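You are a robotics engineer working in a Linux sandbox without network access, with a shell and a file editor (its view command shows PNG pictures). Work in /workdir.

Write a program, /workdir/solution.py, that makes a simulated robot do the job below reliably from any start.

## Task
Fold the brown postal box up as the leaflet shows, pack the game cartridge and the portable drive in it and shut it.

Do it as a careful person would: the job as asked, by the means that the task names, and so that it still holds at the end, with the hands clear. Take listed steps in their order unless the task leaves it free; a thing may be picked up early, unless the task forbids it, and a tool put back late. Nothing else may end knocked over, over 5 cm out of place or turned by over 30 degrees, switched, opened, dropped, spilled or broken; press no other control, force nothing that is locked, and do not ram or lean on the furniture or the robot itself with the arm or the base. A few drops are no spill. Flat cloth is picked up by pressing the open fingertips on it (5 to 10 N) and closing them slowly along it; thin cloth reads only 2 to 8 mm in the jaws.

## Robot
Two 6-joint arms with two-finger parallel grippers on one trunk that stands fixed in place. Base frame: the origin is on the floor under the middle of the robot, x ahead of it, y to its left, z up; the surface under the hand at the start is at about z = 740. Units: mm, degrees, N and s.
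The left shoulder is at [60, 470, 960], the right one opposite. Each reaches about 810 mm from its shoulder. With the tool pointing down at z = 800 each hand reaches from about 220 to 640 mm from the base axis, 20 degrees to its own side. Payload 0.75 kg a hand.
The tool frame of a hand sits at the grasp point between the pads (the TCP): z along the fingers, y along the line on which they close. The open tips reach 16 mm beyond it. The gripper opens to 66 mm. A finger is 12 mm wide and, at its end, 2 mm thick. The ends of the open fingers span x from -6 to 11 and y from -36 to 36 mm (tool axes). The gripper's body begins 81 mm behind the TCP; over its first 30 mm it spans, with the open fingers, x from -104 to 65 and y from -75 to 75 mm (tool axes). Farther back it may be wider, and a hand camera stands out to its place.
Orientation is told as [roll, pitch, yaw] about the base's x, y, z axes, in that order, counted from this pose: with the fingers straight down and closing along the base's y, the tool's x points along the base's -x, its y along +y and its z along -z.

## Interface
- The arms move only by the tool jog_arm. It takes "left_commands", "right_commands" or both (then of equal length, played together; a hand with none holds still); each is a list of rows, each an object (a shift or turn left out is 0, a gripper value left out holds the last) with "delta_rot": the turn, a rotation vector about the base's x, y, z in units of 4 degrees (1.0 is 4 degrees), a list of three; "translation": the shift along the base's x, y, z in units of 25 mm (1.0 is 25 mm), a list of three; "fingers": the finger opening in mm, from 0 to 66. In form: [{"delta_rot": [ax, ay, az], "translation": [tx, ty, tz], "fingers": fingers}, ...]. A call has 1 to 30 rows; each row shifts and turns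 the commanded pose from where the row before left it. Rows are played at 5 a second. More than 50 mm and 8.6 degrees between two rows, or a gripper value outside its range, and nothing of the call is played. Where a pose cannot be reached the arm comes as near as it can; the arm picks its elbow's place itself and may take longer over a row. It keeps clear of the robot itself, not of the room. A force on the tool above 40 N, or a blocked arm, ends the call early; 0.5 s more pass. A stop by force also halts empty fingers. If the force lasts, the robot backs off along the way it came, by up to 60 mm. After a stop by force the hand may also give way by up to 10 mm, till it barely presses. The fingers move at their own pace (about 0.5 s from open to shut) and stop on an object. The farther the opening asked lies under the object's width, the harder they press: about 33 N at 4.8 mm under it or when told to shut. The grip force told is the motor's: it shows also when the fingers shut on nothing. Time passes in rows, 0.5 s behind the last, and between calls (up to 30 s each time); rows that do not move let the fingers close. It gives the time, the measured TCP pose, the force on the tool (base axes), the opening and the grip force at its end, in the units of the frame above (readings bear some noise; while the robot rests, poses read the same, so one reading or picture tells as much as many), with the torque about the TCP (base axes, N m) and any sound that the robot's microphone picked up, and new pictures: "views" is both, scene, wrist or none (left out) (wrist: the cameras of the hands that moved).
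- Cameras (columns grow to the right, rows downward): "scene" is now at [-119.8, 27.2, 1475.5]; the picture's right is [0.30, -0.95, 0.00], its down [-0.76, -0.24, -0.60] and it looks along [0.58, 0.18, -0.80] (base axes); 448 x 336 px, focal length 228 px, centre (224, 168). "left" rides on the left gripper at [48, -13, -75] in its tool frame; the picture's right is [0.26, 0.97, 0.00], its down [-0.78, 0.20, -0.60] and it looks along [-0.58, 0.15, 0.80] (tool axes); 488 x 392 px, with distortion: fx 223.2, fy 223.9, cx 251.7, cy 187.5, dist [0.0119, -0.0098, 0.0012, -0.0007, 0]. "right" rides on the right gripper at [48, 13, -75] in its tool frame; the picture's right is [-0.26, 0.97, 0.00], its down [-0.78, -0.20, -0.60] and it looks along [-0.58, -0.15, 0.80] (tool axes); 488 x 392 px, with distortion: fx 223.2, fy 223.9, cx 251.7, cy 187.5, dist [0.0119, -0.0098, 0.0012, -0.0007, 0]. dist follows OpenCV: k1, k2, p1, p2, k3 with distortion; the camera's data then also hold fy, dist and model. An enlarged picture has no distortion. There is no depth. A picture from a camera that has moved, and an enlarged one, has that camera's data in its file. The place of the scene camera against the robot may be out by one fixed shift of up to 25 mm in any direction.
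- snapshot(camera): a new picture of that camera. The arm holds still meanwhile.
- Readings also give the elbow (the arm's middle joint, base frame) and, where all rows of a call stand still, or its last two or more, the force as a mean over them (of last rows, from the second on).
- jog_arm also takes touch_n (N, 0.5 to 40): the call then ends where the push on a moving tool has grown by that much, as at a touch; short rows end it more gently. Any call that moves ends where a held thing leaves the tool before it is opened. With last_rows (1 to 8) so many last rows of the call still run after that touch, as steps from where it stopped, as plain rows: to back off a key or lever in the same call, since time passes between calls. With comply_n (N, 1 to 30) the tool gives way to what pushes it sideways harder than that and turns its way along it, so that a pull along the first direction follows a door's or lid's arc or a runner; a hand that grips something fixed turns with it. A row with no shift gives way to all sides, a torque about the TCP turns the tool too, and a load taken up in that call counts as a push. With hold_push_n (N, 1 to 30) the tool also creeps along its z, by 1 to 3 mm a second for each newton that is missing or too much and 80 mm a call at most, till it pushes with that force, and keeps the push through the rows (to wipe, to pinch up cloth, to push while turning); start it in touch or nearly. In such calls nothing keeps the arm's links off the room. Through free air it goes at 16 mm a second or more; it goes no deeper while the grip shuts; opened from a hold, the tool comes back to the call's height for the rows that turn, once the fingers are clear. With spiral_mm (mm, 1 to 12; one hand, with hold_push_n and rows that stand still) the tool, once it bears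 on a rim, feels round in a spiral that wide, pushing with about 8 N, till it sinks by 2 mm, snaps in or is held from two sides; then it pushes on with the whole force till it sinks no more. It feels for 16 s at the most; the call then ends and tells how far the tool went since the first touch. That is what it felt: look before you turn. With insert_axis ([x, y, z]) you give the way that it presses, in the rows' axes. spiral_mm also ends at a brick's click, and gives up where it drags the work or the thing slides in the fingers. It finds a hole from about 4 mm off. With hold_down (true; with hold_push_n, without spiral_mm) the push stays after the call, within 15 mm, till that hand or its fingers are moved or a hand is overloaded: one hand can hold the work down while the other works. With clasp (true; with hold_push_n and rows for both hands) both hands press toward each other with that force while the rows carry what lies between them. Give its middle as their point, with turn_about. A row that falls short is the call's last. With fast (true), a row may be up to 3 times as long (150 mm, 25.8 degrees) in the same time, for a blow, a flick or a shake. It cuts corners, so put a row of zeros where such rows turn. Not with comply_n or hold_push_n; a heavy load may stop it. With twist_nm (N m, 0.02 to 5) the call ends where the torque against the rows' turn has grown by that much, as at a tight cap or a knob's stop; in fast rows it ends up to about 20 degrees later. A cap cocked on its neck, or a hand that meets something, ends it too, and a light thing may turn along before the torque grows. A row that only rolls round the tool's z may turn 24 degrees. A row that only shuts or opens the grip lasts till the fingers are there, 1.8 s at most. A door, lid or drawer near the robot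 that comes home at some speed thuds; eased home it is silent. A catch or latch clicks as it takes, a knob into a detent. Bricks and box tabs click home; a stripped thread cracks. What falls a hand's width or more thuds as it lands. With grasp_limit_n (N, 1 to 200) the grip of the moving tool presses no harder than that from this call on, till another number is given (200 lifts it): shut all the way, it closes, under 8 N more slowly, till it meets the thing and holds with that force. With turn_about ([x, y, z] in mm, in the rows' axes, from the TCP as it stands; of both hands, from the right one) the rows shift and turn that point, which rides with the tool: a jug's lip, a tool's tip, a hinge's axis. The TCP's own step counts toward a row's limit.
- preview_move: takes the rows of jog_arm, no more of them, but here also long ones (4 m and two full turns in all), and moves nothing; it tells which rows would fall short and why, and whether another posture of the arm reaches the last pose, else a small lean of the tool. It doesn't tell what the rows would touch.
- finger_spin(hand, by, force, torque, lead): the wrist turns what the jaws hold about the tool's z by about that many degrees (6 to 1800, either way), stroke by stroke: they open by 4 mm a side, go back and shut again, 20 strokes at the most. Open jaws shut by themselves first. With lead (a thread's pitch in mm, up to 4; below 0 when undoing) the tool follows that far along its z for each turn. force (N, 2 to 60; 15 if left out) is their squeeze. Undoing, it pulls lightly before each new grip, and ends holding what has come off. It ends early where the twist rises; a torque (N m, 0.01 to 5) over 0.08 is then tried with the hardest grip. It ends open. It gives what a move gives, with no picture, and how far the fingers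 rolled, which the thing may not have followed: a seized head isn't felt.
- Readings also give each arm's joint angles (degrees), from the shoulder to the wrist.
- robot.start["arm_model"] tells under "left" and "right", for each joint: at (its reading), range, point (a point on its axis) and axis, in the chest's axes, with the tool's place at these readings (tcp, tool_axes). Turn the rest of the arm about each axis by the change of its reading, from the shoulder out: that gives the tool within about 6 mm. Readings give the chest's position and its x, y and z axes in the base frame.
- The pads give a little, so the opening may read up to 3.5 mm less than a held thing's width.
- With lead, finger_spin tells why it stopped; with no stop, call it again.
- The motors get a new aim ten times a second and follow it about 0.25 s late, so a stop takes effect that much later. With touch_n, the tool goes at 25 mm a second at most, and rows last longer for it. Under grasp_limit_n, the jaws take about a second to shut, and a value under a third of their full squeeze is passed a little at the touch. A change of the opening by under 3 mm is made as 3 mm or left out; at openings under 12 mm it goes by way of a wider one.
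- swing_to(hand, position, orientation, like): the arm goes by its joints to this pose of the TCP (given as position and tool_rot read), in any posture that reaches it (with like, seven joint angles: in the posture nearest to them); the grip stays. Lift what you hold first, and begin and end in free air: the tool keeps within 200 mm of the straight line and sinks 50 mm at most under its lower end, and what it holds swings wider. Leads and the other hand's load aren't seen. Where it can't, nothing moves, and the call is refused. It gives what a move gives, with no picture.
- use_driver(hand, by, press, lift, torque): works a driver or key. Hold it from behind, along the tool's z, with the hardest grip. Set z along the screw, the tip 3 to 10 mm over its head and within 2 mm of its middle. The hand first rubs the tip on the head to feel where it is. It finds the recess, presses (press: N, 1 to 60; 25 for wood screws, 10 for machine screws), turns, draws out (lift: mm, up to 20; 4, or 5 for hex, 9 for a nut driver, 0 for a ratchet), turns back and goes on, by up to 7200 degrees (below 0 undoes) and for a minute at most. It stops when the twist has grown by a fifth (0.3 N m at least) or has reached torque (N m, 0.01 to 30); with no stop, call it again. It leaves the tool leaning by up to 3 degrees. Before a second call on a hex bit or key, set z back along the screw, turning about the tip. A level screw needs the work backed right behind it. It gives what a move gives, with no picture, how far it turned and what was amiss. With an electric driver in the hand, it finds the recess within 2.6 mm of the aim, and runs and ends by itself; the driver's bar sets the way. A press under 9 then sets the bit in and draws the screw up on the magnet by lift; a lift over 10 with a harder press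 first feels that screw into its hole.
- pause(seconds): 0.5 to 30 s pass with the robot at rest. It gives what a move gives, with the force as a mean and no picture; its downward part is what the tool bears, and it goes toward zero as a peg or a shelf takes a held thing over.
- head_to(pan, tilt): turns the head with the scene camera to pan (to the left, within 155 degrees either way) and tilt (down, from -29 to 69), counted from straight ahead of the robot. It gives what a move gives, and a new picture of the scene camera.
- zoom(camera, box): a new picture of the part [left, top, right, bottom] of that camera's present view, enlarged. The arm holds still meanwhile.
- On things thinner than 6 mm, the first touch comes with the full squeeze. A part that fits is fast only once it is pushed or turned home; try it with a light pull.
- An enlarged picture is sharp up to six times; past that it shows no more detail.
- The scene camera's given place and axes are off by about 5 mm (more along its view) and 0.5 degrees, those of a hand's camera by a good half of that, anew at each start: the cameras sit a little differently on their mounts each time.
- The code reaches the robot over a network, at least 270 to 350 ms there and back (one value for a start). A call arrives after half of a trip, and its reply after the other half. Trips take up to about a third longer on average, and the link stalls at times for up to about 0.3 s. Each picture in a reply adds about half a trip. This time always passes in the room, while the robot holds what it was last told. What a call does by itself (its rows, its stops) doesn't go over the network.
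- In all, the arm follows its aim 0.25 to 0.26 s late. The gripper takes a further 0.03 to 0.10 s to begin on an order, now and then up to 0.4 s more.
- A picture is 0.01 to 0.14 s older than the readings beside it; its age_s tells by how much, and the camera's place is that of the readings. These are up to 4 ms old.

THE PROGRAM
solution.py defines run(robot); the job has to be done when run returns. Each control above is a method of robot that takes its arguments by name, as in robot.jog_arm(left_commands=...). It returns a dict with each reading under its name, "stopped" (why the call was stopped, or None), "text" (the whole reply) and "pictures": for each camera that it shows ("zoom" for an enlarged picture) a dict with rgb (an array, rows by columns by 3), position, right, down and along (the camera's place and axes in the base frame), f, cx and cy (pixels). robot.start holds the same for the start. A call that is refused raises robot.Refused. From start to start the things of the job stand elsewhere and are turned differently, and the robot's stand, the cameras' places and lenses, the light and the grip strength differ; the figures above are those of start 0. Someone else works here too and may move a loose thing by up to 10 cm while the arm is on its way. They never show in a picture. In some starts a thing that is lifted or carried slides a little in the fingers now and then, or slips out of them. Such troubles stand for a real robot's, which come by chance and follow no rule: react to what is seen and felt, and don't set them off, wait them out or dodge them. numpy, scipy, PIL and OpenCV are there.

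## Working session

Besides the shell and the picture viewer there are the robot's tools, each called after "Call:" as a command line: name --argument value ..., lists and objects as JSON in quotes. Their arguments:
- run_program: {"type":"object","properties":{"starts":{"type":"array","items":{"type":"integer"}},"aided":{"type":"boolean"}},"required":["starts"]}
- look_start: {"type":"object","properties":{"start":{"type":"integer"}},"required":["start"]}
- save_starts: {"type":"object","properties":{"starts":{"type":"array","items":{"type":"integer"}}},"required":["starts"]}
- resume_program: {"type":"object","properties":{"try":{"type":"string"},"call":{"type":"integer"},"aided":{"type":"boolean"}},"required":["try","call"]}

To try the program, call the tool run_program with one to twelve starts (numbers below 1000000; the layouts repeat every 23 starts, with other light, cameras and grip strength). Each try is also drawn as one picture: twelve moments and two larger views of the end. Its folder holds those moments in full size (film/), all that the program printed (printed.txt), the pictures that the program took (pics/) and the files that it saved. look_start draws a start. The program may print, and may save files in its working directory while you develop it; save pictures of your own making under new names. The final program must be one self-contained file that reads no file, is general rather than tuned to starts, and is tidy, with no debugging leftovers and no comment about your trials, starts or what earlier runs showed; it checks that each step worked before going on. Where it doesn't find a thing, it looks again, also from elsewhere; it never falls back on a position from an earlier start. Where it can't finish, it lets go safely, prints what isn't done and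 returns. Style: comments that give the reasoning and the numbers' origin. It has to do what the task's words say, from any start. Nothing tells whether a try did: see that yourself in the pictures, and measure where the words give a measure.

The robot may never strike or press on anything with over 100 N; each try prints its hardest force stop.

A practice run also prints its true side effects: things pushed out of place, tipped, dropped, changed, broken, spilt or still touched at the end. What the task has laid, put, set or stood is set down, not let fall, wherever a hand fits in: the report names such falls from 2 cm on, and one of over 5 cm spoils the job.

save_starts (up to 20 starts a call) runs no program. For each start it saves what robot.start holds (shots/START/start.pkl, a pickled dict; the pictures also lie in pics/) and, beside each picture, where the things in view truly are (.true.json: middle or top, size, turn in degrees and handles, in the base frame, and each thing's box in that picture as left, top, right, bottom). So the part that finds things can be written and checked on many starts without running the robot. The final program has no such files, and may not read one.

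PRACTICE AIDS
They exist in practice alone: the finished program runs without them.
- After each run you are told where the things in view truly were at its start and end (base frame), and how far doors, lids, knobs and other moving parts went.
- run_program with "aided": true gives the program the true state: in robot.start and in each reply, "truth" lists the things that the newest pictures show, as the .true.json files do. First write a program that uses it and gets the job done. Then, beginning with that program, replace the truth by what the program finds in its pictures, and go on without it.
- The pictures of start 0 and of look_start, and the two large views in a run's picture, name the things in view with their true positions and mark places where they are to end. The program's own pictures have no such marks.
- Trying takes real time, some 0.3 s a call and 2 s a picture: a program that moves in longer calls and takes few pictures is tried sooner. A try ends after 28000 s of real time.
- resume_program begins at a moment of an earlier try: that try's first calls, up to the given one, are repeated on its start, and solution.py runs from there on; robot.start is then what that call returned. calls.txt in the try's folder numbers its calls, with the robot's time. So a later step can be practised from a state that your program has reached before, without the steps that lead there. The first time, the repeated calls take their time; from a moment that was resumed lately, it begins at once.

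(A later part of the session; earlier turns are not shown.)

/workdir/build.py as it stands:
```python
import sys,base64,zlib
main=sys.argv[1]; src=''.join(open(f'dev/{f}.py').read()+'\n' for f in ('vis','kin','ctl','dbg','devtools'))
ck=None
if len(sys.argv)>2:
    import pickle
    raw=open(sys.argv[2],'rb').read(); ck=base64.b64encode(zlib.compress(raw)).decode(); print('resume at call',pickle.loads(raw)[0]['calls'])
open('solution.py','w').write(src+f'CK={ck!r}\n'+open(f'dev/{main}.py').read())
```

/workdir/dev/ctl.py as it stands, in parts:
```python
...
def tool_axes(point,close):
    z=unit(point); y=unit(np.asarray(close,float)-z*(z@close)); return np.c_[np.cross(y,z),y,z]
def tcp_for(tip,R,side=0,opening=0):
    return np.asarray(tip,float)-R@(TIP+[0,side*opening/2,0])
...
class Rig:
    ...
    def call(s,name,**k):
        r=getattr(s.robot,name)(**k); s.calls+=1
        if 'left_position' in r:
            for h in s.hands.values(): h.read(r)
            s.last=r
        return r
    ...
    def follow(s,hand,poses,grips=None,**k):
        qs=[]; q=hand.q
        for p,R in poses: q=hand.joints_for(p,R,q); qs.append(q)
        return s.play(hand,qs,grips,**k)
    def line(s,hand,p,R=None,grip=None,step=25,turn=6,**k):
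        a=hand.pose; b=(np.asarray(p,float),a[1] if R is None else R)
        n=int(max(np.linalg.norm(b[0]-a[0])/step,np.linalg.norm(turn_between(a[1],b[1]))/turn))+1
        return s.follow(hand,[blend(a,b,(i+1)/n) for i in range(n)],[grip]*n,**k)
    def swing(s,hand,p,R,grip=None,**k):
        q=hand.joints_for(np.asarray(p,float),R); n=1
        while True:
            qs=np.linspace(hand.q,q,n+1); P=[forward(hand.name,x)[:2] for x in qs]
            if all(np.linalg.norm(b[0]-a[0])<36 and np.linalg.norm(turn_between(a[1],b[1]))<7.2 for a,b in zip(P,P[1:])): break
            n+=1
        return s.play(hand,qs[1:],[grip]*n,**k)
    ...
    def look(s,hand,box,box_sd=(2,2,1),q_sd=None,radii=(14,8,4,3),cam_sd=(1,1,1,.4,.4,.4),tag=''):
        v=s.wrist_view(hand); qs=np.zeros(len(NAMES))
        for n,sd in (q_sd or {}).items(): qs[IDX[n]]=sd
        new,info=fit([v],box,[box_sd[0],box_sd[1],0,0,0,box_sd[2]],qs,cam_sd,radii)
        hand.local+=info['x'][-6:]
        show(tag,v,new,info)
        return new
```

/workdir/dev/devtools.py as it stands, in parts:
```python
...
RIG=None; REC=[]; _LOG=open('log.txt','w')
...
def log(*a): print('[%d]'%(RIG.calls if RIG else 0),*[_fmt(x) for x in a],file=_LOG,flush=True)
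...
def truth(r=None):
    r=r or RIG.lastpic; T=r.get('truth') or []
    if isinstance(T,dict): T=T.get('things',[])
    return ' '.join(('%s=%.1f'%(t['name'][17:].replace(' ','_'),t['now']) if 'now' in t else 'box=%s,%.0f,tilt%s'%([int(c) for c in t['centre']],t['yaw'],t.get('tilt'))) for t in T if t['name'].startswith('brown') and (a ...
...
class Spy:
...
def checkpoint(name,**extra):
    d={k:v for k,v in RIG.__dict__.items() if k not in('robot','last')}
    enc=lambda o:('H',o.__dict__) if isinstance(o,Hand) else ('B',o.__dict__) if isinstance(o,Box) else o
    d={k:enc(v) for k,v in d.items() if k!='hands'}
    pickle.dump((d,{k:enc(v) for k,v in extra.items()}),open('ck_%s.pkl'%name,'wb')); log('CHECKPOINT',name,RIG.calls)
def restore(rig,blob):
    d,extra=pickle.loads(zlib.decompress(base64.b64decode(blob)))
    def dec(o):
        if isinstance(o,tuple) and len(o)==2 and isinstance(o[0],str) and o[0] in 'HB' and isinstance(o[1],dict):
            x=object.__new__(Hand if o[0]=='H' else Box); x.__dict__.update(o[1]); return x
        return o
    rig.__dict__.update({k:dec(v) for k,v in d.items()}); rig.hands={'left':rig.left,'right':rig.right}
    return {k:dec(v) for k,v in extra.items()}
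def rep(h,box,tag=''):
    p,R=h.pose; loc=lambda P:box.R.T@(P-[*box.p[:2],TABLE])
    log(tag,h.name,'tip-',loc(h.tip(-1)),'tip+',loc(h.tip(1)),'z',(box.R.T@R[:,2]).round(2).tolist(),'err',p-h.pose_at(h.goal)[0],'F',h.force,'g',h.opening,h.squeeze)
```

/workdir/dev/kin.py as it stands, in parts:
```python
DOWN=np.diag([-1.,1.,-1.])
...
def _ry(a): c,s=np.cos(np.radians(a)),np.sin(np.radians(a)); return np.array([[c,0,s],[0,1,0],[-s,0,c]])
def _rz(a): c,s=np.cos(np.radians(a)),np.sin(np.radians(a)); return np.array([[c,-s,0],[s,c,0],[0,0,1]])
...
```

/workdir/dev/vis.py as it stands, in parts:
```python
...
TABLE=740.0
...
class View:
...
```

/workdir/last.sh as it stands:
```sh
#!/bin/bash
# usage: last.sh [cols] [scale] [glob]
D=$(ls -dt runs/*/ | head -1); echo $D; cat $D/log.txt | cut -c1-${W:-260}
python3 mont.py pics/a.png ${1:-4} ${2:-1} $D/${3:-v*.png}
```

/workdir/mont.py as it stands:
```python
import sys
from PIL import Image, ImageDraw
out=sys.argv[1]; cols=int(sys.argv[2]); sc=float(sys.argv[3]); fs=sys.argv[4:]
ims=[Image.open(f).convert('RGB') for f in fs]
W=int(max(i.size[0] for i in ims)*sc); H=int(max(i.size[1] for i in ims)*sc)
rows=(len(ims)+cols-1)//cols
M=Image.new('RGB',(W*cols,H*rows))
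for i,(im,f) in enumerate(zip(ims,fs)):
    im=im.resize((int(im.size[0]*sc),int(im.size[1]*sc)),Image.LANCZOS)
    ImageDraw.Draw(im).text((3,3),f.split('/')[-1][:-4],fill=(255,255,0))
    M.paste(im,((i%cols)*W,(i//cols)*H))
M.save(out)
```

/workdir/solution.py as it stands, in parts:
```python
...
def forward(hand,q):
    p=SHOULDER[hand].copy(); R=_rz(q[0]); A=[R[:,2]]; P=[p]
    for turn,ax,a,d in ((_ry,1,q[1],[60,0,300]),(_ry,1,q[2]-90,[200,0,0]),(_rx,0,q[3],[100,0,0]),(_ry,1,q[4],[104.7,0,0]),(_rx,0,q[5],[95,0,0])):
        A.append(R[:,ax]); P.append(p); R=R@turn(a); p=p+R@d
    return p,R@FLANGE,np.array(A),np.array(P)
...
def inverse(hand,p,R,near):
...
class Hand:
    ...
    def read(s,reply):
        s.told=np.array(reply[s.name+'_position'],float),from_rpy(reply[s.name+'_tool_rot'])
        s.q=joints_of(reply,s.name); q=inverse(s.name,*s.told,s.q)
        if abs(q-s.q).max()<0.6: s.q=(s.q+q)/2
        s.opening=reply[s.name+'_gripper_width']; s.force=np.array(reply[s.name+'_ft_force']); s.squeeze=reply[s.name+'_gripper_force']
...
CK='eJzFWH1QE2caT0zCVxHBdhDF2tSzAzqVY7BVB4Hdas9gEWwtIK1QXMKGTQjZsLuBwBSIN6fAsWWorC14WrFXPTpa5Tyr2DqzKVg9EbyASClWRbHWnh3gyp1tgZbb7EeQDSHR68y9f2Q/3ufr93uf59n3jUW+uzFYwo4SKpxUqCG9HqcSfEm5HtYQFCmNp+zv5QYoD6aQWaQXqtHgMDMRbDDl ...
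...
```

```bash
cd /workdir && ./last.sh 4 0.8
```

```text
runs/013_start20/
[12] see above 155 1.00 [403.1 298.2] -0.30  cam [-0.   0.2 -0.4  0.3 -0.1 -0.1] | T box=[403, 299, 741],0,tilt0
[12]  left tip- [73.5 -0.5 15.7] tip+ [139.3  -0.7  12.5] z [-0.05, -0.01, -1.0] err [-1.4 -1.5  0.9] F [1.8 0.4 3.2] g 65.90 0.00
[13]  left tip- [75.4 -1.6  6.2] tip+ [141.3  -1.7   3.3] z [-0.04, -0.01, -1.0] err [-0.6 -1.5  0.2] F [-11.    5.5   2.9] g 65.90 0.10
[14] press left tip- [75.5 -1.9  1.9] tip+ [141.4  -2.   -0.3] z [-0.03, -0.01, -1.0] err [ 3.3 -1.9 16.3] F [-5.3  2.3 25.2] g 65.90 0.00
[15] close left tip- [75.5 -1.9  2. ] tip+ [134.5  -1.8   0.7] z [-0.02, -0.01, -1.0] err [ 5.7 -1.7 16.6] F [ 3.3  0.2 23.7] g 59.10 4.20
[16] see close 141 0.99 [403.4 298.4] -0.25  cam [-0.1 -0.1  0.5 -0.1  0.1  0. ] | T box=[403, 299, 741],0,tilt0
[16]  left tip- [75.1 -2.3  2.5] tip+ [134.2  -2.3   1.1] z [-0.02, -0.01, -1.0] err [ 5.7 -1.7 16.6] F [ 3.3  0.2 23.7] g 59.10 4.20
[17] lean left tip- [84.9 -6.5  4.2] tip+ [104.6  -6.6  11.6] z [0.35, -0.03, -0.94] err [ 1.7 -6.1 12.2] F [-1.   0.1  3.9] g 21.10 0.10
[18] see lean 98 0.33 [402.5 298.6] -0.16 side+=13 cam [ 0.2 -0.   0.3 -0.  -0.  -0. ] | T box=[411, 295, 741],0,tilt0 right_side=1.2
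[19] lean left tip- [80.8 -6.   4.1] tip+ [96.1 -5.9 17.7] z [0.66, -0.04, -0.75] err [ 1.3 -5.4  5.9] F [ 3.5 -1.   6.8] g 20.50 0.00
[20] see lean 97 0.32 [404.5 298.7] 0.42 side+=38 cam [-0.5 -0.  -0.6  0.1  0.  -0.1] | T box=[410, 297, 741],0,tilt0 right_side=1.2
[21] open left tip- [77.1 -7.5  2.7] tip+ [123.7  -7.5  46.6] z [0.69, -0.03, -0.73] err [ 5.6 -6.9 16.4] F [-12.4   6.2  20. ] g 64.00 0.00
[22] see open 152 0.38 [404.4 297.6] -0.21 side+=33 cam [ 0.   0.3 -0.4  0.1 -0.1  0. ] | T box=[408, 296, 741],0,tilt0 right_side=1.2
[24] see up 147 0.99 [404.3 297.2] -0.60 side+=1 cam [ 0.   0.1 -0.   0.  -0.   0. ] | T box=[407, 296, 742],0,tilt0 right_side=1.2
[26] see wait 148 0.98 [403.9 297.2] -0.44  cam [ 0.1  0.   0.1  0.  -0.1 -0. ] | T box=[407, 296, 742],0,tilt0 right_side=1.2
[26] CHECKPOINT end 26
```

```bash
cd /workdir && cat >> dev/devtools.py <<'E'
def spy(P,half=50,tag='',cam='right'):
    if getattr(RIG,'spyview',None) is None or RIG.spyview[0]!=cam:
        pic=RIG.call('snapshot',camera=cam)['pictures'][cam]; v=View(pic); RIG.spyview=(cam,v.p,v.R,v.f,v.c,v.size)
    _,p,R,f,c,size=RIG.spyview; d=(np.array(P,float)-p)@R; u,w=np.clip(d[:2]/d[2]*f+c,[half,half*.8],size-[half,half*.8])
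    r=RIG.call('zoom',camera=cam,box=[int(u-half),int(w-half*.8),int(u+half),int(w+half*.8)])
    im=r['pictures']['zoom']['rgb']; cv2.imwrite('z%03d_%s.png'%(RIG.calls,tag),(255*(np.array(im)/255)**0.7).astype(np.uint8)[...,::-1]); log('spy',tag,truth())
E
cat > dev/p1.py <<'E'
def run(robot):
    global RIG
    robot=Spy(robot); RIG=rig=Rig(robot)
    box=restore(rig,CK)['box']; L,Rt=rig.left,rig.right
    def pose(xa,za,lean,g):
        ex,ey,ez=box.R.T
        R=tool_axes(-ez*np.cos(np.radians(lean))+ex*np.sin(np.radians(lean)),ex)
        return tcp_for([*(box.p+ex*xa)[:2],TABLE+za],R,-1,g),R
    rig.swing(L,*pose(75,60,-2.5,66),grip=66)
    R=_rz(75)@_ry(-42)@DOWN
    rig.swing(Rt,[470,60,950],R); rig.line(Rt,[495,115,785],R)
    rig.line(L,*pose(75,15,-2.5,66),grip=66); box=rig.look(L,box,tag='above'); rep(L,box)
    rig.line(L,*pose(76,6,-2.5,66),step=4); rep(L,box)
    checkpoint('low',box=box)
    Z=-14; P=box.p+[118,0,15]
    rig.line(L,*pose(72,Z,-2.5,66),step=5,learn=False); rep(L,box,'press'); spy(P)
    rig.follow(L,[pose(70,Z,-2.5,58)]*6,[45]*6,learn=False,grasp_limit_n=5); rep(L,box,'close'); spy(P)
    for a in (0,2.5,5,7.5,10,13):
        rig.follow(L,[pose(70,Z,a,57)],[45],learn=False); rep(L,box,'lean'); spy(P)
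E
python3 build.py p1 runs/010_start20/ck_cal.pkl
```

```text
resume at call 9
```

Call:
resume_program --try "runs/010_start20" --call 9 --aided true

```text
start 20: the program crashed; ended at 33 s after 3 calls; force stops 0; side effects: none; picture: runs/014_start20/film.png
truly, at the start (base frame, mm): brown postal box middle [403.0, 299.0, 741.0], turned 0.0 degrees; game cartridge middle [425.0, 71.0, 748.0], turned 82.0 degrees; brown postal box inside top [403.0, 301.0, 743.0], turned 0.0 degrees; portable drive middle [379.0, -37.0, 748.0], turned 175.0 degrees; video lead middle [310.0, -130.0, 743.0]; brown postal box inner wall middle [402.0, 156.0, 741.0], turned to 0.0 degrees (shut 90.0, open 0.0); brown postal box back wall middle [403.0, 387.0, 741.0], turned to -0.0 degrees (shut 90.0, open 0.0); brown postal box left front ear middle [292.0, 209.0, 741.0], turned to -0.0 degrees (shut 90.0, open 0.0); brown postal box lid middle [404.0, 470.0, 741.0], turned to -0.0 degrees (shut 90.0, open 0.0); brown postal box left back ear middle [293.0, 387.0, 741.0], turned to 0.0 degrees (shut 90.0, open 0.0); brown postal box left lid wing middle [304.0, 473.0, 741.0], turned to 0.0 degrees (shut 90.0, open 0.0); brown postal box wall top middle [402.0, 183.0, 741.0], turned to -0.0 degrees (shut 90.0, open 0.0); video plug middle [430.0, -102.0, 745.0], turned -90.0 degrees; brown postal box front wall middle [403.0, 211.0, 741.0], turned to -0.0 degrees (shut 90.0, open 0.0); brown postal box left side middle [292.0, 299.0, 741.0], turned to -0.0 degrees (shut 90.0, open 0.0); brown postal box lid flap middle [404.0, 549.0, 741.0], turned to 0.0 degrees (shut 90.0, open 0.0)
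truly, at the end (base frame, mm): brown postal box middle [403.0, 299.0, 741.0], turned 0.0 degrees; game cartridge middle [425.0, 71.0, 748.0], turned 82.0 degrees; brown postal box inside top [403.0, 301.0, 743.0], turned 0.0 degrees; portable drive middle [379.0, -37.0, 748.0], turned 175.0 degrees; brown postal box right side middle [514.0, 298.0, 741.0], turned to -0.0 degrees (shut 90.0, open 0.0); brown postal box right front ear middle [513.0, 208.0, 741.0], turned to -0.0 degrees (shut 90.0, open 0.0); brown postal box inner wall middle [402.0, 156.0, 741.0], turned to 0.0 degrees (shut 90.0, open 0.0); brown postal box right back ear middle [514.0, 386.0, 741.0], turned to 0.0 degrees (shut 90.0, open 0.0); brown postal box wall top middle [402.0, 183.0, 741.0], turned to -0.0 degrees (shut 90.0, open 0.0); brown postal box front wall middle [403.0, 211.0, 741.0], turned to -0.0 degrees (shut 90.0, open 0.0); brown postal box back wall middle [403.0, 387.0, 741.0], turned to -0.0 degrees (shut 90.0, open 0.0); brown postal box right lid wing middle [503.0, 473.0, 741.0], turned to 0.0 degrees (shut 90.0, open 0.0); brown postal box lid middle [404.0, 470.0, 741.0], turned to -0.0 degrees (shut 90.0, open 0.0); video plug middle [430.0, -102.0, 745.0], turned -90.0 degrees; brown postal box left front ear middle [292.0, 209.0, 741.0], turned to -0.0 degrees (shut 90.0, open 0.0); brown postal box left side middle [292.0, 299.0, 741.0], turned to -0.0 degrees (shut 90.0, open 0.0)
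truly, parts that move: brown postal box inner wall turns from 90 (shut) to 0 (open) degrees: 0 at the start, 0 to 0 on the way, 0 at the end; brown postal box back wall turns from 90 (shut) to 0 (open) degrees: -0 at the start, -0 to -0 on the way, -0 at the end; brown postal box left front ear turns from 90 (shut) to 0 (open) degrees: -0 at the start, -0 to -0 on the way, -0 at the end; brown postal box lid turns from 90 (shut) to 0 (open) degrees: -0 at the start, -0 to -0 on the way, -0 at the end; brown postal box left back ear turns from 90 (shut) to 0 (open) degrees: 0 at the start, 0 to 0 on the way, 0 at the end; brown postal box left lid wing turns from 90 (shut) to 0 (open) degrees: 0 at the start, 0 to 0 on the way, 0 at the end; brown postal box wall top turns from 90 (shut) to 0 (open) degrees: -0 at the start, -0 to -0 on the way, -0 at the end; brown postal box front wall turns from 90 (shut) to 0 (open) degrees: -0 at the start, -0 to -0 on the way, -0 at the end
Traceback (most recent call last):
  File "solution.py", line 461, in run
    rig.swing(Rt,[470,60,950],R); rig.line(Rt,[495,115,785],R)
                                  ~~~~~~~~^^^^^^^^^^^^^^^^^^^^
  File "solution.py", line 343, in line
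    return s.follow(hand,[blend(a,b,(i+1)/n) for i in range(n)],[grip]*n,**k)
           ~~~~~~~~^^^^^^^^^^^^^^^^^^^^^^^^^^^^^^^^^^^^^^^^^^^^^^^^^^^^^^^^^^
  File "solution.py", line 339, in follow
    return s.play(hand,qs,grips,**k)
           ~~~~~~^^^^^^^^^^^^^^^^^^^
  File "solution.py", line 333, in play
    hand.cmd=hand.told; hand.sense[:]=0; raise Halted(trouble)
                                         ^^^^^^^^^^^^^^^^^^^^^
<run_path>.Halted: right hand out of reach, approached as far as the arm can: row 7 (row 7: joint 2 at its end (1 is at the shoulder); short by 23.0 mm and 0.0 degrees)
```

```bash
cd /workdir && ./last.sh 4 0.9 'z*.png'
```

```text
runs/014_start20/Traceback (most recent call last):
  File "/workdir/mont.py", line 4, in <module>
    ims=[Image.open(f).convert('RGB') for f in fs]
         ~~~~~~~~~~^^^
    fp = builtins.open(filename, "rb")
FileNotFoundError: [Errno 2] No such file or directory: 'runs/014_start20//z*.png'
```

View /workdir/pics/a.png

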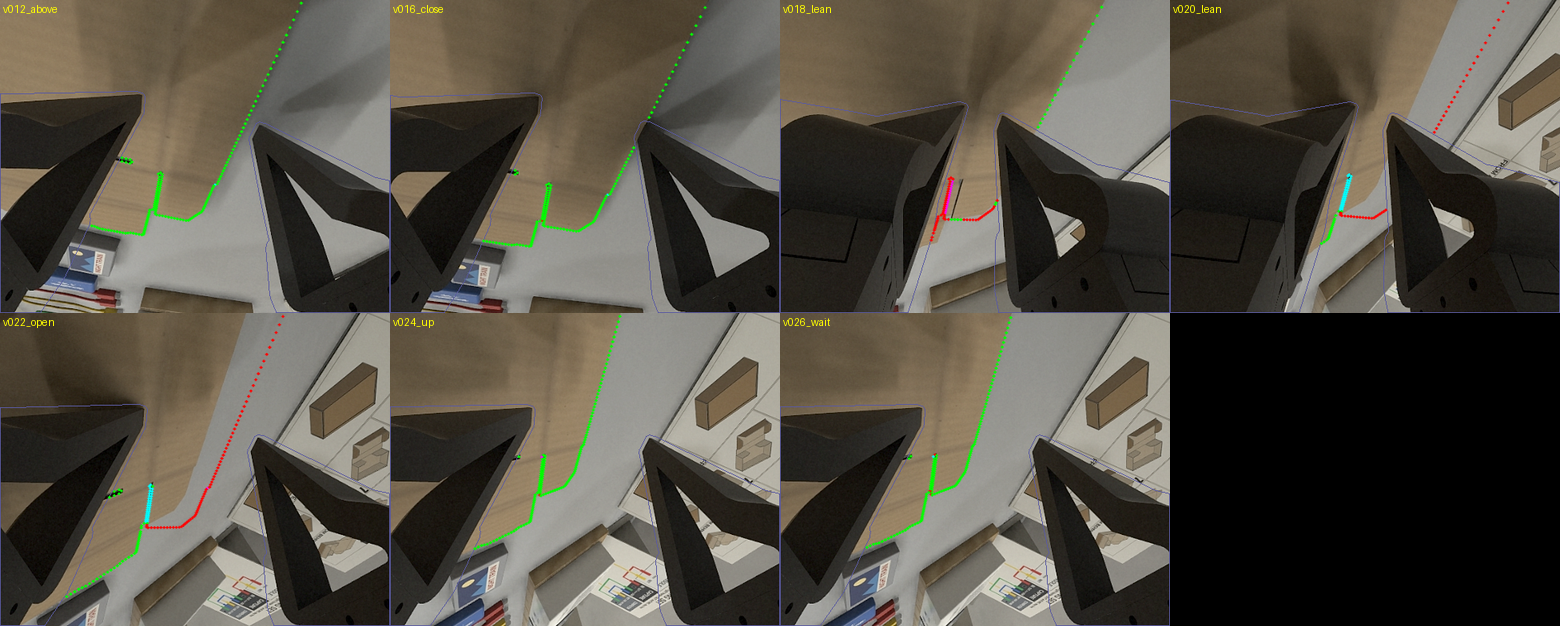

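```bash
cd /workdir && cat > t.py <<'E'
exec(open('solution.py').read())
R=_rz(75)@_ry(-42)@DOWN
for p in ([495,115,785],[470,80,790],[460,60,790],[440,80,790],[400,100,790]):
    print(p,inverse('right',np.array(p,float),R,np.array([50,50,50,0,30,0])))
for tilt in (0,20,30,45,60,75):
  out=[]
  for x in (250,300,350,400,450):
    best=None
    for y in range(-100,400,2):
        az=np.degrees(np.arctan2(y+470,x-60)); R=_rz(az)@_ry(-tilt)@DOWN; p=np.array([x,y,745.])-16*R[:,2]
        q=inverse('right',p,R,np.array([50,50,50,0,30,0]))
        if q[1]<67 and q[2]>15 and np.linalg.norm(forward('right',q)[0]-p)<.1: best=y
    out.append(best)
  print(tilt,out)
E
python3 t.py; sed -i 's/\[495,115,785\]/[460,62,790]/; s/\[470,60,950\]/[440,30,950]/' dev/p1.py; python3 build.py p1 runs/010_start20/ck_cal.pkl
```

```text
[495, 115, 785] [ 48.7  80.9  12.   22.6  50.5 -35. ]
[470, 80, 790] [ 48.3  59.8  54.   34.4  32.2 -50.6]
[460, 60, 790] [ 47.7  54.9  64.   40.3  28.4 -57.7]
[440, 80, 790] [ 50.6  55.3  63.2  37.3  27.1 -52.7]
[400, 100, 790] [ 55.3  53.7  66.6  34.8  23.3 -47.4]
0 [92, 72, 46, 16, -24]
20 [166, 148, 126, 100, 66]
30 [196, 180, 160, 134, 102]
45 [228, 214, 194, 170, 140]
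60 [238, 222, 204, 180, 152]
75 [214, 198, 178, 154, 124]
resume at call 9
```

Call:
resume_program --try "runs/010_start20" --call 9 --aided true

```text
start 20: the program ran to its end; ended at 51 s after 23 calls; force stops 0; side effects: parcel is still touched; picture: runs/015_start20/film.png
truly, at the start (base frame, mm): brown postal box middle [403.0, 299.0, 741.0], turned 0.0 degrees; game cartridge middle [425.0, 71.0, 748.0], turned 82.0 degrees; brown postal box inside top [403.0, 301.0, 743.0], turned 0.0 degrees; portable drive middle [379.0, -37.0, 748.0], turned 175.0 degrees; video lead middle [310.0, -130.0, 743.0]; brown postal box inner wall middle [402.0, 156.0, 741.0], turned to 0.0 degrees (shut 90.0, open 0.0); brown postal box back wall middle [403.0, 387.0, 741.0], turned to -0.0 degrees (shut 90.0, open 0.0); brown postal box left front ear middle [292.0, 209.0, 741.0], turned to -0.0 degrees (shut 90.0, open 0.0); brown postal box lid middle [404.0, 470.0, 741.0], turned to -0.0 degrees (shut 90.0, open 0.0); brown postal box left back ear middle [293.0, 387.0, 741.0], turned to 0.0 degrees (shut 90.0, open 0.0); brown postal box left lid wing middle [304.0, 473.0, 741.0], turned to 0.0 degrees (shut 90.0, open 0.0); brown postal box wall top middle [402.0, 183.0, 741.0], turned to -0.0 degrees (shut 90.0, open 0.0); video plug middle [430.0, -102.0, 745.0], turned -90.0 degrees; brown postal box front wall middle [403.0, 211.0, 741.0], turned to -0.0 degrees (shut 90.0, open 0.0); brown postal box left side middle [292.0, 299.0, 741.0], turned to -0.0 degrees (shut 90.0, open 0.0); brown postal box lid flap middle [404.0, 549.0, 741.0], turned to 0.0 degrees (shut 90.0, open 0.0)
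truly, at the end (base frame, mm): brown postal box middle [404.0, 298.0, 741.0], turned 0.0 degrees; game cartridge middle [425.0, 71.0, 748.0], turned 82.0 degrees; brown postal box inside top [404.0, 300.0, 743.0], turned 0.0 degrees; portable drive middle [379.0, -37.0, 748.0], turned 175.0 degrees; brown postal box right side middle [515.0, 298.0, 742.0], turned to 1.5 degrees (shut 90.0, open 0.0); brown postal box right front ear middle [514.0, 208.0, 742.0], turned to 0.0 degrees (shut 90.0, open 0.0); brown postal box right back ear middle [515.0, 385.0, 742.0], turned to 0.1 degrees (shut 90.0, open 0.0); brown postal box inner wall middle [404.0, 156.0, 742.0], turned to -0.0 degrees (shut 90.0, open 0.0); brown postal box front wall middle [404.0, 210.0, 742.0], turned to 0.0 degrees (shut 90.0, open 0.0); brown postal box back wall middle [405.0, 387.0, 741.0], turned to 0.1 degrees (shut 90.0, open 0.0); brown postal box wall top middle [404.0, 183.0, 742.0], turned to -0.0 degrees (shut 90.0, open 0.0); video plug middle [430.0, -102.0, 745.0], turned -90.0 degrees; brown postal box right lid wing middle [505.0, 472.0, 742.0], turned to -0.0 degrees (shut 90.0, open 0.0); brown postal box lid middle [406.0, 470.0, 742.0], turned to -0.0 degrees (shut 90.0, open 0.0); brown postal box left side middle [294.0, 299.0, 742.0], turned to -0.0 degrees (shut 90.0, open 0.0); brown postal box left front ear middle [293.0, 209.0, 742.0], turned to -0.0 degrees (shut 90.0, open 0.0)
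truly, parts that move: brown postal box inner wall turns from 90 (shut) to 0 (open) degrees: 0 at the start, 0 to 0 on the way, -0 at the end; brown postal box back wall turns from 90 (shut) to 0 (open) degrees: -0 at the start, -0 to 0.1 on the way, 0.1 at the end; brown postal box left front ear turns from 90 (shut) to 0 (open) degrees: -0 at the start, -0 to -0 on the way, -0 at the end; brown postal box lid turns from 90 (shut) to 0 (open) degrees: -0 at the start, -0 to -0 on the way, -0 at the end; brown postal box left back ear turns from 90 (shut) to 0 (open) degrees: 0 at the start, 0 to 0 on the way, 0 at the end; brown postal box left lid wing turns from 90 (shut) to 0 (open) degrees: 0 at the start, 0 to 0 on the way, 0 at the end; brown postal box wall top turns from 90 (shut) to 0 (open) degrees: -0 at the start, -0 to -0 on the way, -0 at the end; brown postal box front wall turns from 90 (shut) to 0 (open) degrees: -0 at the start, -0 to -0 on the way, 0 at the end
```

```bash
cd /workdir && ./last.sh 4 0.8 'z*.png'
```

```text
runs/015_start20/
[14] see above 154 1.00 [402.9 298.2] -0.30  cam [ 0.   0.2 -0.3  0.3 -0.1 -0.1] | T box=[403, 299, 741],0,tilt0
[14]  left tip- [72.8 -2.4 16.3] tip+ [138.6  -2.6  13.1] z [-0.05, -0.01, -1.0] err [-2.3 -3.3  1.5] F [ 1.6 -0.7  2.9] g 65.90 0.00
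[15]  left tip- [76.4 -2.4  6.5] tip+ [142.3  -2.7   3.8] z [-0.04, -0.01, -1.0] err [ 0.3 -2.4  0.6] F [-8.5  2.   3.4] g 65.90 0.00
[15] CHECKPOINT low 15
[16] press left tip- [76.4 -2.4  1.8] tip+ [142.3  -2.4  -0.5] z [-0.03, -0.01, -1.0] err [ 4.2 -2.3 16.1] F [ 2.5 -1.  24. ] g 65.90 0.10
[18] spy  box=[403, 299, 741],0,tilt0
[19] close left tip- [76.5 -2.3  2.3] tip+ [134.8  -1.9   1.2] z [-0.02, -0.01, -1.0] err [ 6.3 -1.9 17.1] F [-5.9  2.9 20.5] g 58.30 3.80
[20] spy  box=[403, 299, 741],0,tilt0
[21] lean left tip- [76.4 -2.2  1.9] tip+ [134.7  -1.8   3. ] z [0.02, -0.01, -1.0] err [ 6.7 -1.9 16.5] F [ 4.1 -0.7 22.8] g 58.30 3.40
[22] spy  box=[403, 299, 741],0,tilt0 right_side=1.8
[23] lean left tip- [76.4 -2.2  2.2] tip+ [128.6  -2.    5. ] z [0.05, -0.01, -1.0] err [ 3.9 -1.9 16.4] F [-3.9  1.3 25.7] g 52.20 3.30
[24] spy  box=[403, 299, 741],0,tilt0 right_side=1.5
[25] lean left tip- [76.7 -2.7  2.3] tip+ [125.4  -2.5   6.6] z [0.09, -0.02, -1.0] err [ 2.6 -2.3 16.1] F [-2.5  2.2 25.3] g 48.80 3.20
[26] spy  box=[403, 299, 741],0,tilt0 right_side=1.5
[27] lean left tip- [76.7 -2.3  1.8] tip+ [123.4  -2.2   8.2] z [0.13, -0.01, -0.99] err [ 1.7 -2.1 15.3] F [-2.6  1.4 26.3] g 47.10 3.30
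[28] spy  box=[404, 299, 741],0,tilt0 right_side=1.5
[29] lean left tip- [76.9 -2.3  2.3] tip+ [123.1  -2.3  10.4] z [0.17, -0.02, -0.98] err [ 1.9 -2.1 15.5] F [-3.9  2.1 25.3] g 46.90 2.00
[30] spy  box=[404, 299, 741],0,tilt0 right_side=1.5
[31] lean left tip- [77.4 -2.4  2.3] tip+ [123.   -2.4  13. ] z [0.23, -0.01, -0.97] err [ 2.3 -2.3 15.3] F [-4.7  1.9 26.7] g 46.90 2.30
[32] spy  box=[404, 298, 741],0,tilt0 right_side=1.5
```

View /workdir/pics/a.png

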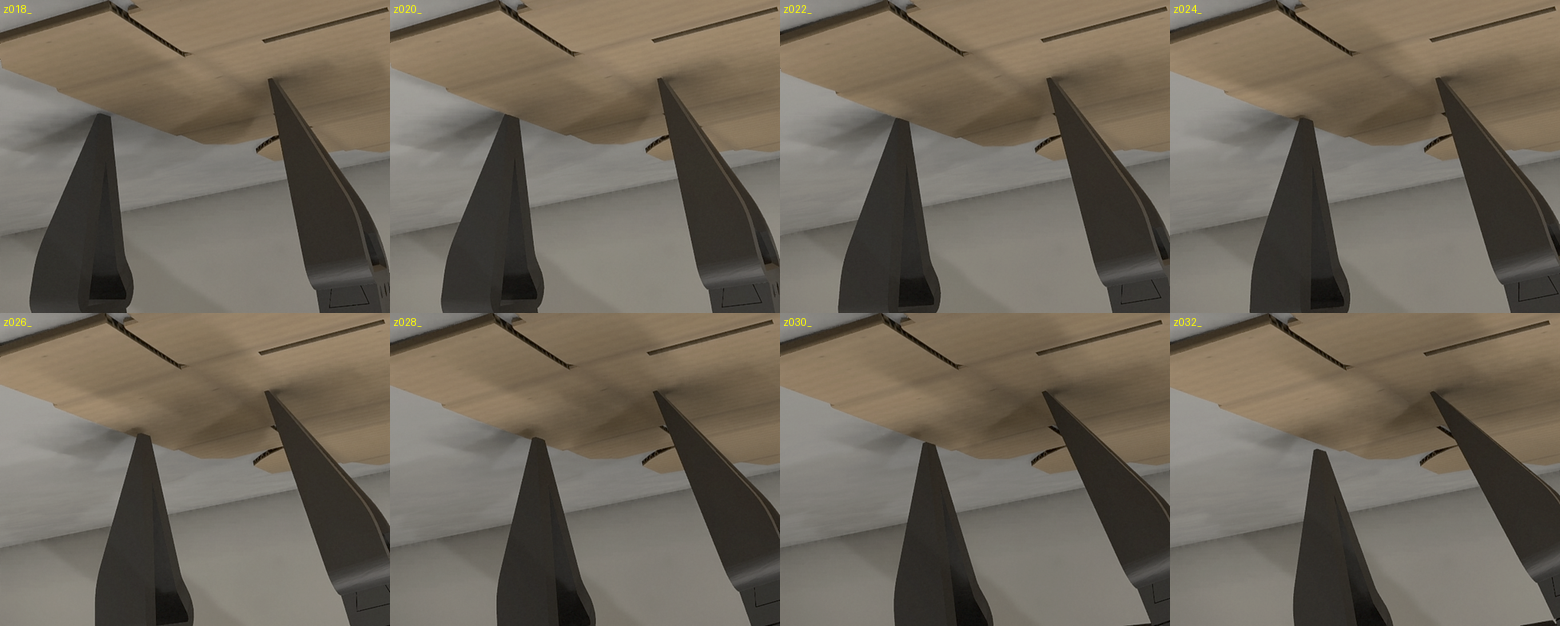

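```bash
cd /workdir && sed -i "s/(255\*(np.array(im)\/255)\*\*0.7).astype(np.uint8)\[...,::-1\]/(255*(np.array(im)\/255)**0.7).astype(np.uint8)[::-1,::-1,::-1]/" dev/devtools.py && cat > dev/p1.py <<'E'
def run(robot):
    global RIG
    robot=Spy(robot); RIG=rig=Rig(robot)
    box=restore(rig,CK)['box']; L,Rt=rig.left,rig.right
    def pose(xa,za,lean,g):
        ex,ey,ez=box.R.T
        R=tool_axes(-ez*np.cos(np.radians(lean))+ex*np.sin(np.radians(lean)),ex)
        return tcp_for([*(box.p+ex*xa)[:2],TABLE+za],R,-1,g),R
    Z=-16; P=box.p+[118,0,15]
    rig.line(L,*pose(72,Z,-2.5,66),step=5,learn=False); rep(L,box,'press')
    rig.follow(L,[pose(66,Z,-2.5,58)]*6,[50]*6,learn=False,grasp_limit_n=11); rep(L,box,'close'); spy(P)
    for a in (0,3,6,10,15,22,30):
        rig.follow(L,[pose(66,Z,a,57)],[48],learn=False); rep(L,box,'lean'); spy(P)
    rig.follow(L,[pose(70,Z,30,66)]*4,[66]*4,learn=False,grasp_limit_n=200); rep(L,box,'open'); spy(P)
E
python3 build.py p1 runs/015_start20/ck_low.pkl
```

```text
resume at call 15
```

Call:
resume_program --try "runs/015_start20" --call 15 --aided true

```text
start 20: the program ran to its end; ended at 54 s after 20 calls; force stops 0; side effects: parcel is still touched; picture: runs/016_start20/film.png
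truly, at the start (base frame, mm): brown postal box middle [403.0, 299.0, 741.0], turned 0.0 degrees; game cartridge middle [425.0, 71.0, 748.0], turned 82.0 degrees; brown postal box inside top [403.0, 301.0, 743.0], turned 0.0 degrees; portable drive middle [379.0, -37.0, 748.0], turned 175.0 degrees; video lead middle [310.0, -130.0, 743.0]; brown postal box inner wall middle [402.0, 156.0, 741.0], turned to 0.0 degrees (shut 90.0, open 0.0); brown postal box back wall middle [403.0, 387.0, 741.0], turned to -0.0 degrees (shut 90.0, open 0.0); brown postal box left front ear middle [292.0, 209.0, 741.0], turned to -0.0 degrees (shut 90.0, open 0.0); brown postal box lid middle [404.0, 470.0, 741.0], turned to -0.0 degrees (shut 90.0, open 0.0); brown postal box left back ear middle [293.0, 387.0, 741.0], turned to 0.0 degrees (shut 90.0, open 0.0); brown postal box left lid wing middle [304.0, 473.0, 741.0], turned to 0.0 degrees (shut 90.0, open 0.0); brown postal box wall top middle [402.0, 183.0, 741.0], turned to -0.0 degrees (shut 90.0, open 0.0); video plug middle [430.0, -102.0, 745.0], turned -90.0 degrees; brown postal box front wall middle [403.0, 211.0, 741.0], turned to -0.0 degrees (shut 90.0, open 0.0); brown postal box left side middle [292.0, 299.0, 741.0], turned to -0.0 degrees (shut 90.0, open 0.0); brown postal box lid flap middle [404.0, 549.0, 741.0], turned to 0.0 degrees (shut 90.0, open 0.0)
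truly, at the end (base frame, mm): brown postal box middle [406.0, 297.0, 741.0], turned 0.0 degrees; game cartridge middle [425.0, 71.0, 748.0], turned 82.0 degrees; brown postal box inside top [406.0, 299.0, 743.0], turned 0.0 degrees; portable drive middle [379.0, -37.0, 748.0], turned 175.0 degrees; brown postal box right side middle [517.0, 297.0, 742.0], turned to 0.9 degrees (shut 90.0, open 0.0); brown postal box right front ear middle [516.0, 207.0, 742.0], turned to -0.0 degrees (shut 90.0, open 0.0); brown postal box right back ear middle [517.0, 385.0, 742.0], turned to 0.1 degrees (shut 90.0, open 0.0); brown postal box inner wall middle [405.0, 155.0, 742.0], turned to -0.0 degrees (shut 90.0, open 0.0); brown postal box front wall middle [406.0, 209.0, 742.0], turned to 0.0 degrees (shut 90.0, open 0.0); brown postal box wall top middle [405.0, 182.0, 742.0], turned to -0.0 degrees (shut 90.0, open 0.0); brown postal box back wall middle [406.0, 386.0, 741.0], turned to 0.1 degrees (shut 90.0, open 0.0); video plug middle [430.0, -102.0, 745.0], turned -90.0 degrees; brown postal box right lid wing middle [507.0, 471.0, 742.0], turned to 0.0 degrees (shut 90.0, open 0.0); brown postal box lid middle [407.0, 469.0, 742.0], turned to -0.1 degrees (shut 90.0, open 0.0); brown postal box left side middle [295.0, 298.0, 742.0], turned to 0.1 degrees (shut 90.0, open 0.0); brown postal box left front ear middle [295.0, 208.0, 742.0], turned to -0.0 degrees (shut 90.0, open 0.0)
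truly, parts that move: brown postal box inner wall turns from 90 (shut) to 0 (open) degrees: 0 at the start, 0 to 0 on the way, -0 at the end; brown postal box back wall turns from 90 (shut) to 0 (open) degrees: -0 at the start, -0 to 0.1 on the way, 0.1 at the end; brown postal box left front ear turns from 90 (shut) to 0 (open) degrees: -0 at the start, -0 to -0 on the way, -0 at the end; brown postal box lid turns from 90 (shut) to 0 (open) degrees: -0 at the start, -0.1 to -0 on the way, -0.1 at the end; brown postal box left back ear turns from 90 (shut) to 0 (open) degrees: 0 at the start, 0 to 0 on the way, 0 at the end; brown postal box left lid wing turns from 90 (shut) to 0 (open) degrees: 0 at the start, 0 to 0 on the way, 0 at the end; brown postal box wall top turns from 90 (shut) to 0 (open) degrees: -0 at the start, -0 to -0 on the way, -0 at the end; brown postal box front wall turns from 90 (shut) to 0 (open) degrees: -0 at the start, -0 to -0 on the way, 0 at the end
```

```bash
cd /workdir && ./last.sh 5 0.65 'z*.png'
```

```text
runs/016_start20/
[16] press left tip- [76.2 -2.2  1.8] tip+ [142.1  -2.3  -0.6] z [-0.04, -0.01, -1.0] err [ 4.1 -2.1 18.1] F [ 1.9 -0.7 26.2] g 65.90 0.90
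[17] close left tip- [76.1 -2.2  2.1] tip+ [134.2  -1.8   1.4] z [-0.01, -0.01, -1.0] err [ 9.7 -1.8 19. ] F [ 6.2 -1.1 22.3] g 58.10 10.10
[19] spy  box=[403, 299, 741],0,tilt0
[20] lean left tip- [76.2 -2.2  2.1] tip+ [134.2  -1.7   3.8] z [0.03, -0.02, -1.0] err [10.3 -1.7 19. ] F [ 6.1 -0.8 22.6] g 58.00 10.00
[21] spy  box=[403, 299, 741],0,tilt0 right_side=3.6
[22] lean left tip- [76.5 -2.3  1.8] tip+ [125.6  -2.1   5.4] z [0.07, -0.01, -1.0] err [ 6.3 -2.  18.1] F [-1.   2.2 26.1] g 49.20 3.30
[23] spy  box=[403, 299, 741],0,tilt0 right_side=0.9
[24] lean left tip- [76.3 -2.4  2. ] tip+ [125.   -2.2   8. ] z [0.12, -0.01, -0.99] err [ 6.1 -2.1 18. ] F [-0.2  0.8 26.8] g 49.00 2.80
[25] spy  box=[403, 299, 741],0,tilt0 right_side=0.9
[26] lean left tip- [76.3 -2.2  2.2] tip+ [124.1  -2.   11.4] z [0.19, -0.01, -0.98] err [ 5.9 -2.  17.8] F [-0.7  0.9 26.1] g 48.60 1.50
[27] spy  box=[403, 299, 741],0,tilt0 right_side=0.9
[28] lean left tip- [76.5 -2.4  2.2] tip+ [122.8  -2.2  15.2] z [0.27, -0.02, -0.96] err [ 5.9 -2.1 17.3] F [-1.9  1.7 26.9] g 48.10 0.10
[29] spy  box=[403, 299, 741],0,tilt0 right_side=0.9
[30] lean left tip- [76.7 -2.8  2.7] tip+ [120.7  -2.4  21. ] z [0.38, -0.02, -0.92] err [ 6.1 -2.2 17.2] F [-5.6  2.7 28.8] g 47.70 0.00
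[31] spy  box=[404, 299, 741],0,tilt0 right_side=0.9
[32] lean left tip- [76.9 -4.1  3.2] tip+ [116.8  -3.3  27. ] z [0.51, -0.03, -0.86] err [ 5.9 -3.3 16.8] F [-7.8  2.7 21.1] g 46.50 0.10
[33] spy  box=[404, 299, 741],0,tilt0 right_side=0.9
[34] open left tip- [79.1 -5.   3.3] tip+ [134.5  -5.4  36.9] z [0.52, -0.03, -0.85] err [ 7.8 -4.8 19.5] F [-16.1   8.5  23.3] g 64.80 0.10
[35] spy  box=[406, 297, 741],0,tilt0 right_side=0.9
```

View /workdir/pics/a.png

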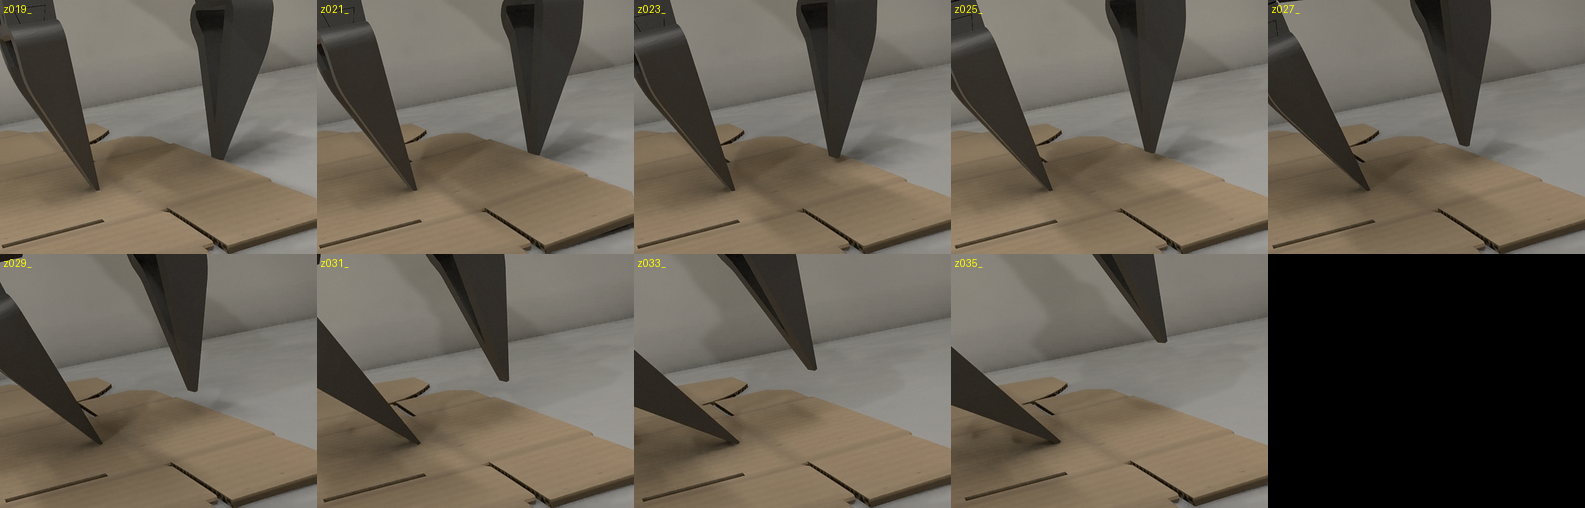

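```bash
cd /workdir && cat > dev/p1.py <<'E'
def run(robot):
    global RIG
    robot=Spy(robot); RIG=rig=Rig(robot)
    box=restore(rig,CK)['box']; L,Rt=rig.left,rig.right
    def pose(xa,za,lean,g):
        ex,ey,ez=box.R.T
        R=tool_axes(-ez*np.cos(np.radians(lean))+ex*np.sin(np.radians(lean)),ex)
        return tcp_for([*(box.p+ex*xa)[:2],TABLE+za],R,-1,g),R
    Z=-16; P=box.p+[118,0,15]
    rig.line(L,*pose(72,Z,-5,66),step=5,learn=False); rep(L,box,'press')
    rig.follow(L,[pose(68,Z,-5.5,58)]*6,[50]*6,learn=False,grasp_limit_n=11); rep(L,box,'close'); spy(P)
    for a0,a1 in ((-5.5,3),(3,10),(10,20),(20,35)):
        rig.follow(L,[pose(68,Z,a,57) for a in np.linspace(a0,a1,4)[1:]],[45]*3,learn=False); rep(L,box,'lean'); spy(P)
    rig.follow(L,[pose(70,Z,35,66)]*4,[66]*4,learn=False,grasp_limit_n=200); rep(L,box,'open'); spy(P)
E
python3 build.py p1 runs/015_start20/ck_low.pkl
```

```text
resume at call 15
```

Call:
resume_program --try "runs/015_start20" --call 15 --aided true

```text
start 20: the program crashed; ended at 46 s after 9 calls; force stops 0; side effects: parcel is still touched; parcel right side is still touched; picture: runs/017_start20/film.png
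truly, at the start (base frame, mm): brown postal box middle [403.0, 299.0, 741.0], turned 0.0 degrees; game cartridge middle [425.0, 71.0, 748.0], turned 82.0 degrees; brown postal box inside top [403.0, 301.0, 743.0], turned 0.0 degrees; portable drive middle [379.0, -37.0, 748.0], turned 175.0 degrees; video lead middle [310.0, -130.0, 743.0]; brown postal box inner wall middle [402.0, 156.0, 741.0], turned to 0.0 degrees (shut 90.0, open 0.0); brown postal box back wall middle [403.0, 387.0, 741.0], turned to -0.0 degrees (shut 90.0, open 0.0); brown postal box left front ear middle [292.0, 209.0, 741.0], turned to -0.0 degrees (shut 90.0, open 0.0); brown postal box lid middle [404.0, 470.0, 741.0], turned to -0.0 degrees (shut 90.0, open 0.0); brown postal box left back ear middle [293.0, 387.0, 741.0], turned to 0.0 degrees (shut 90.0, open 0.0); brown postal box left lid wing middle [304.0, 473.0, 741.0], turned to 0.0 degrees (shut 90.0, open 0.0); brown postal box wall top middle [402.0, 183.0, 741.0], turned to -0.0 degrees (shut 90.0, open 0.0); video plug middle [430.0, -102.0, 745.0], turned -90.0 degrees; brown postal box front wall middle [403.0, 211.0, 741.0], turned to -0.0 degrees (shut 90.0, open 0.0); brown postal box left side middle [292.0, 299.0, 741.0], turned to -0.0 degrees (shut 90.0, open 0.0); brown postal box lid flap middle [404.0, 549.0, 741.0], turned to 0.0 degrees (shut 90.0, open 0.0)
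truly, at the end (base frame, mm): brown postal box middle [402.0, 299.0, 741.0], turned 0.0 degrees; game cartridge middle [425.0, 71.0, 748.0], turned 82.0 degrees; brown postal box inside top [402.0, 301.0, 743.0], turned 0.0 degrees; portable drive middle [379.0, -37.0, 748.0], turned 175.0 degrees; brown postal box right side middle [513.0, 298.0, 743.0], turned to 2.8 degrees (shut 90.0, open 0.0); brown postal box right front ear middle [512.0, 208.0, 743.0], turned to 0.0 degrees (shut 90.0, open 0.0); brown postal box right back ear middle [513.0, 386.0, 743.0], turned to 0.1 degrees (shut 90.0, open 0.0); brown postal box inner wall middle [401.0, 156.0, 742.0], turned to -0.0 degrees (shut 90.0, open 0.0); brown postal box front wall middle [401.0, 211.0, 742.0], turned to -0.0 degrees (shut 90.0, open 0.0); brown postal box wall top middle [401.0, 183.0, 742.0], turned to -0.0 degrees (shut 90.0, open 0.0); brown postal box back wall middle [403.0, 387.0, 742.0], turned to 0.1 degrees (shut 90.0, open 0.0); video plug middle [430.0, -102.0, 745.0], turned -90.0 degrees; brown postal box right lid wing middle [503.0, 472.0, 742.0], turned to 0.0 degrees (shut 90.0, open 0.0); brown postal box lid middle [403.0, 470.0, 742.0], turned to -0.1 degrees (shut 90.0, open 0.0); brown postal box left side middle [291.0, 300.0, 742.0], turned to -0.0 degrees (shut 90.0, open 0.0); brown postal box left front ear middle [291.0, 210.0, 742.0], turned to -0.0 degrees (shut 90.0, open 0.0)
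truly, parts that move: brown postal box inner wall turns from 90 (shut) to 0 (open) degrees: 0 at the start, 0 to 0 on the way, -0 at the end; brown postal box back wall turns from 90 (shut) to 0 (open) degrees: -0 at the start, -0 to 0.1 on the way, 0.1 at the end; brown postal box left front ear turns from 90 (shut) to 0 (open) degrees: -0 at the start, -0 to -0 on the way, -0 at the end; brown postal box lid turns from 90 (shut) to 0 (open) degrees: -0 at the start, -0.1 to -0 on the way, -0.1 at the end; brown postal box left back ear turns from 90 (shut) to 0 (open) degrees: 0 at the start, 0 to 0 on the way, 0 at the end; brown postal box left lid wing turns from 90 (shut) to 0 (open) degrees: 0 at the start, 0 to 0 on the way, 0 at the end; brown postal box wall top turns from 90 (shut) to 0 (open) degrees: -0 at the start, -0 to -0 on the way, -0 at the end; brown postal box front wall turns from 90 (shut) to 0 (open) degrees: -0 at the start, -0 to -0 on the way, -0 at the end
Traceback (most recent call last):
  File "solution.py", line 463, in run
    rig.follow(L,[pose(68,Z,a,57) for a in np.linspace(a0,a1,4)[1:]],[45]*3,learn=False); rep(L,box,'lean'); spy(P)
    ~~~~~~~~~~^^^^^^^^^^^^^^^^^^^^^^^^^^^^^^^^^^^^^^^^^^^^^^^^^^^^^^^^^^^^^^^^^^^^^^^^^^
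  File "solution.py", line 339, in follow
    return s.play(hand,qs,grips,**k)
           ~~~~~~^^^^^^^^^^^^^^^^^^^
  File "solution.py", line 333, in play
    hand.cmd=hand.told; hand.sense[:]=0; raise Halted(trouble)
                                         ^^^^^^^^^^^^^^^^^^^^^
<run_path>.Halted: stopped in row 3 (left hand): the held thing left the tool; the commanded pose is now the measured one
```

```bash
cd /workdir && ./last.sh 3 0.8 'z*.png'
```

```text
runs/017_start20/
[16] press left tip- [79.8 -2.7  3.4] tip+ [142.6  -2.3  -0.6] z [-0.06, -0.01, -1.0] err [ 6.  -2.3 20.3] F [-20.    5.9  26.3] g 62.90 0.30
[17] close left tip- [88.6 -2.8  1.9] tip+ [138.2  -2.3  -0.2] z [-0.04, -0.02, -1.0] err [15.7 -2.2 19.8] F [14.1 -3.  18.4] g 49.60 0.00
[19] spy  box=[403, 299, 741],0,tilt0
[20] lean left tip- [87.8 -2.6  2.5] tip+ [134.   -2.3   6.9] z [0.09, -0.03, -1.0] err [13.8 -2.1 19.3] F [11.4 -2.2 10.2] g 46.40 1.70
[21] spy  box=[403, 299, 741],0,tilt0 right_side=7.5
[22] lean left tip- [87.5 -3.1  2.9] tip+ [132.5  -2.8  12.5] z [0.21, -0.03, -0.98] err [13.4 -2.5 18.7] F [11.4 -3.3  7.3] g 46.00 5.50
[23] spy  box=[403, 299, 741],0,tilt0 right_side=14.1
```

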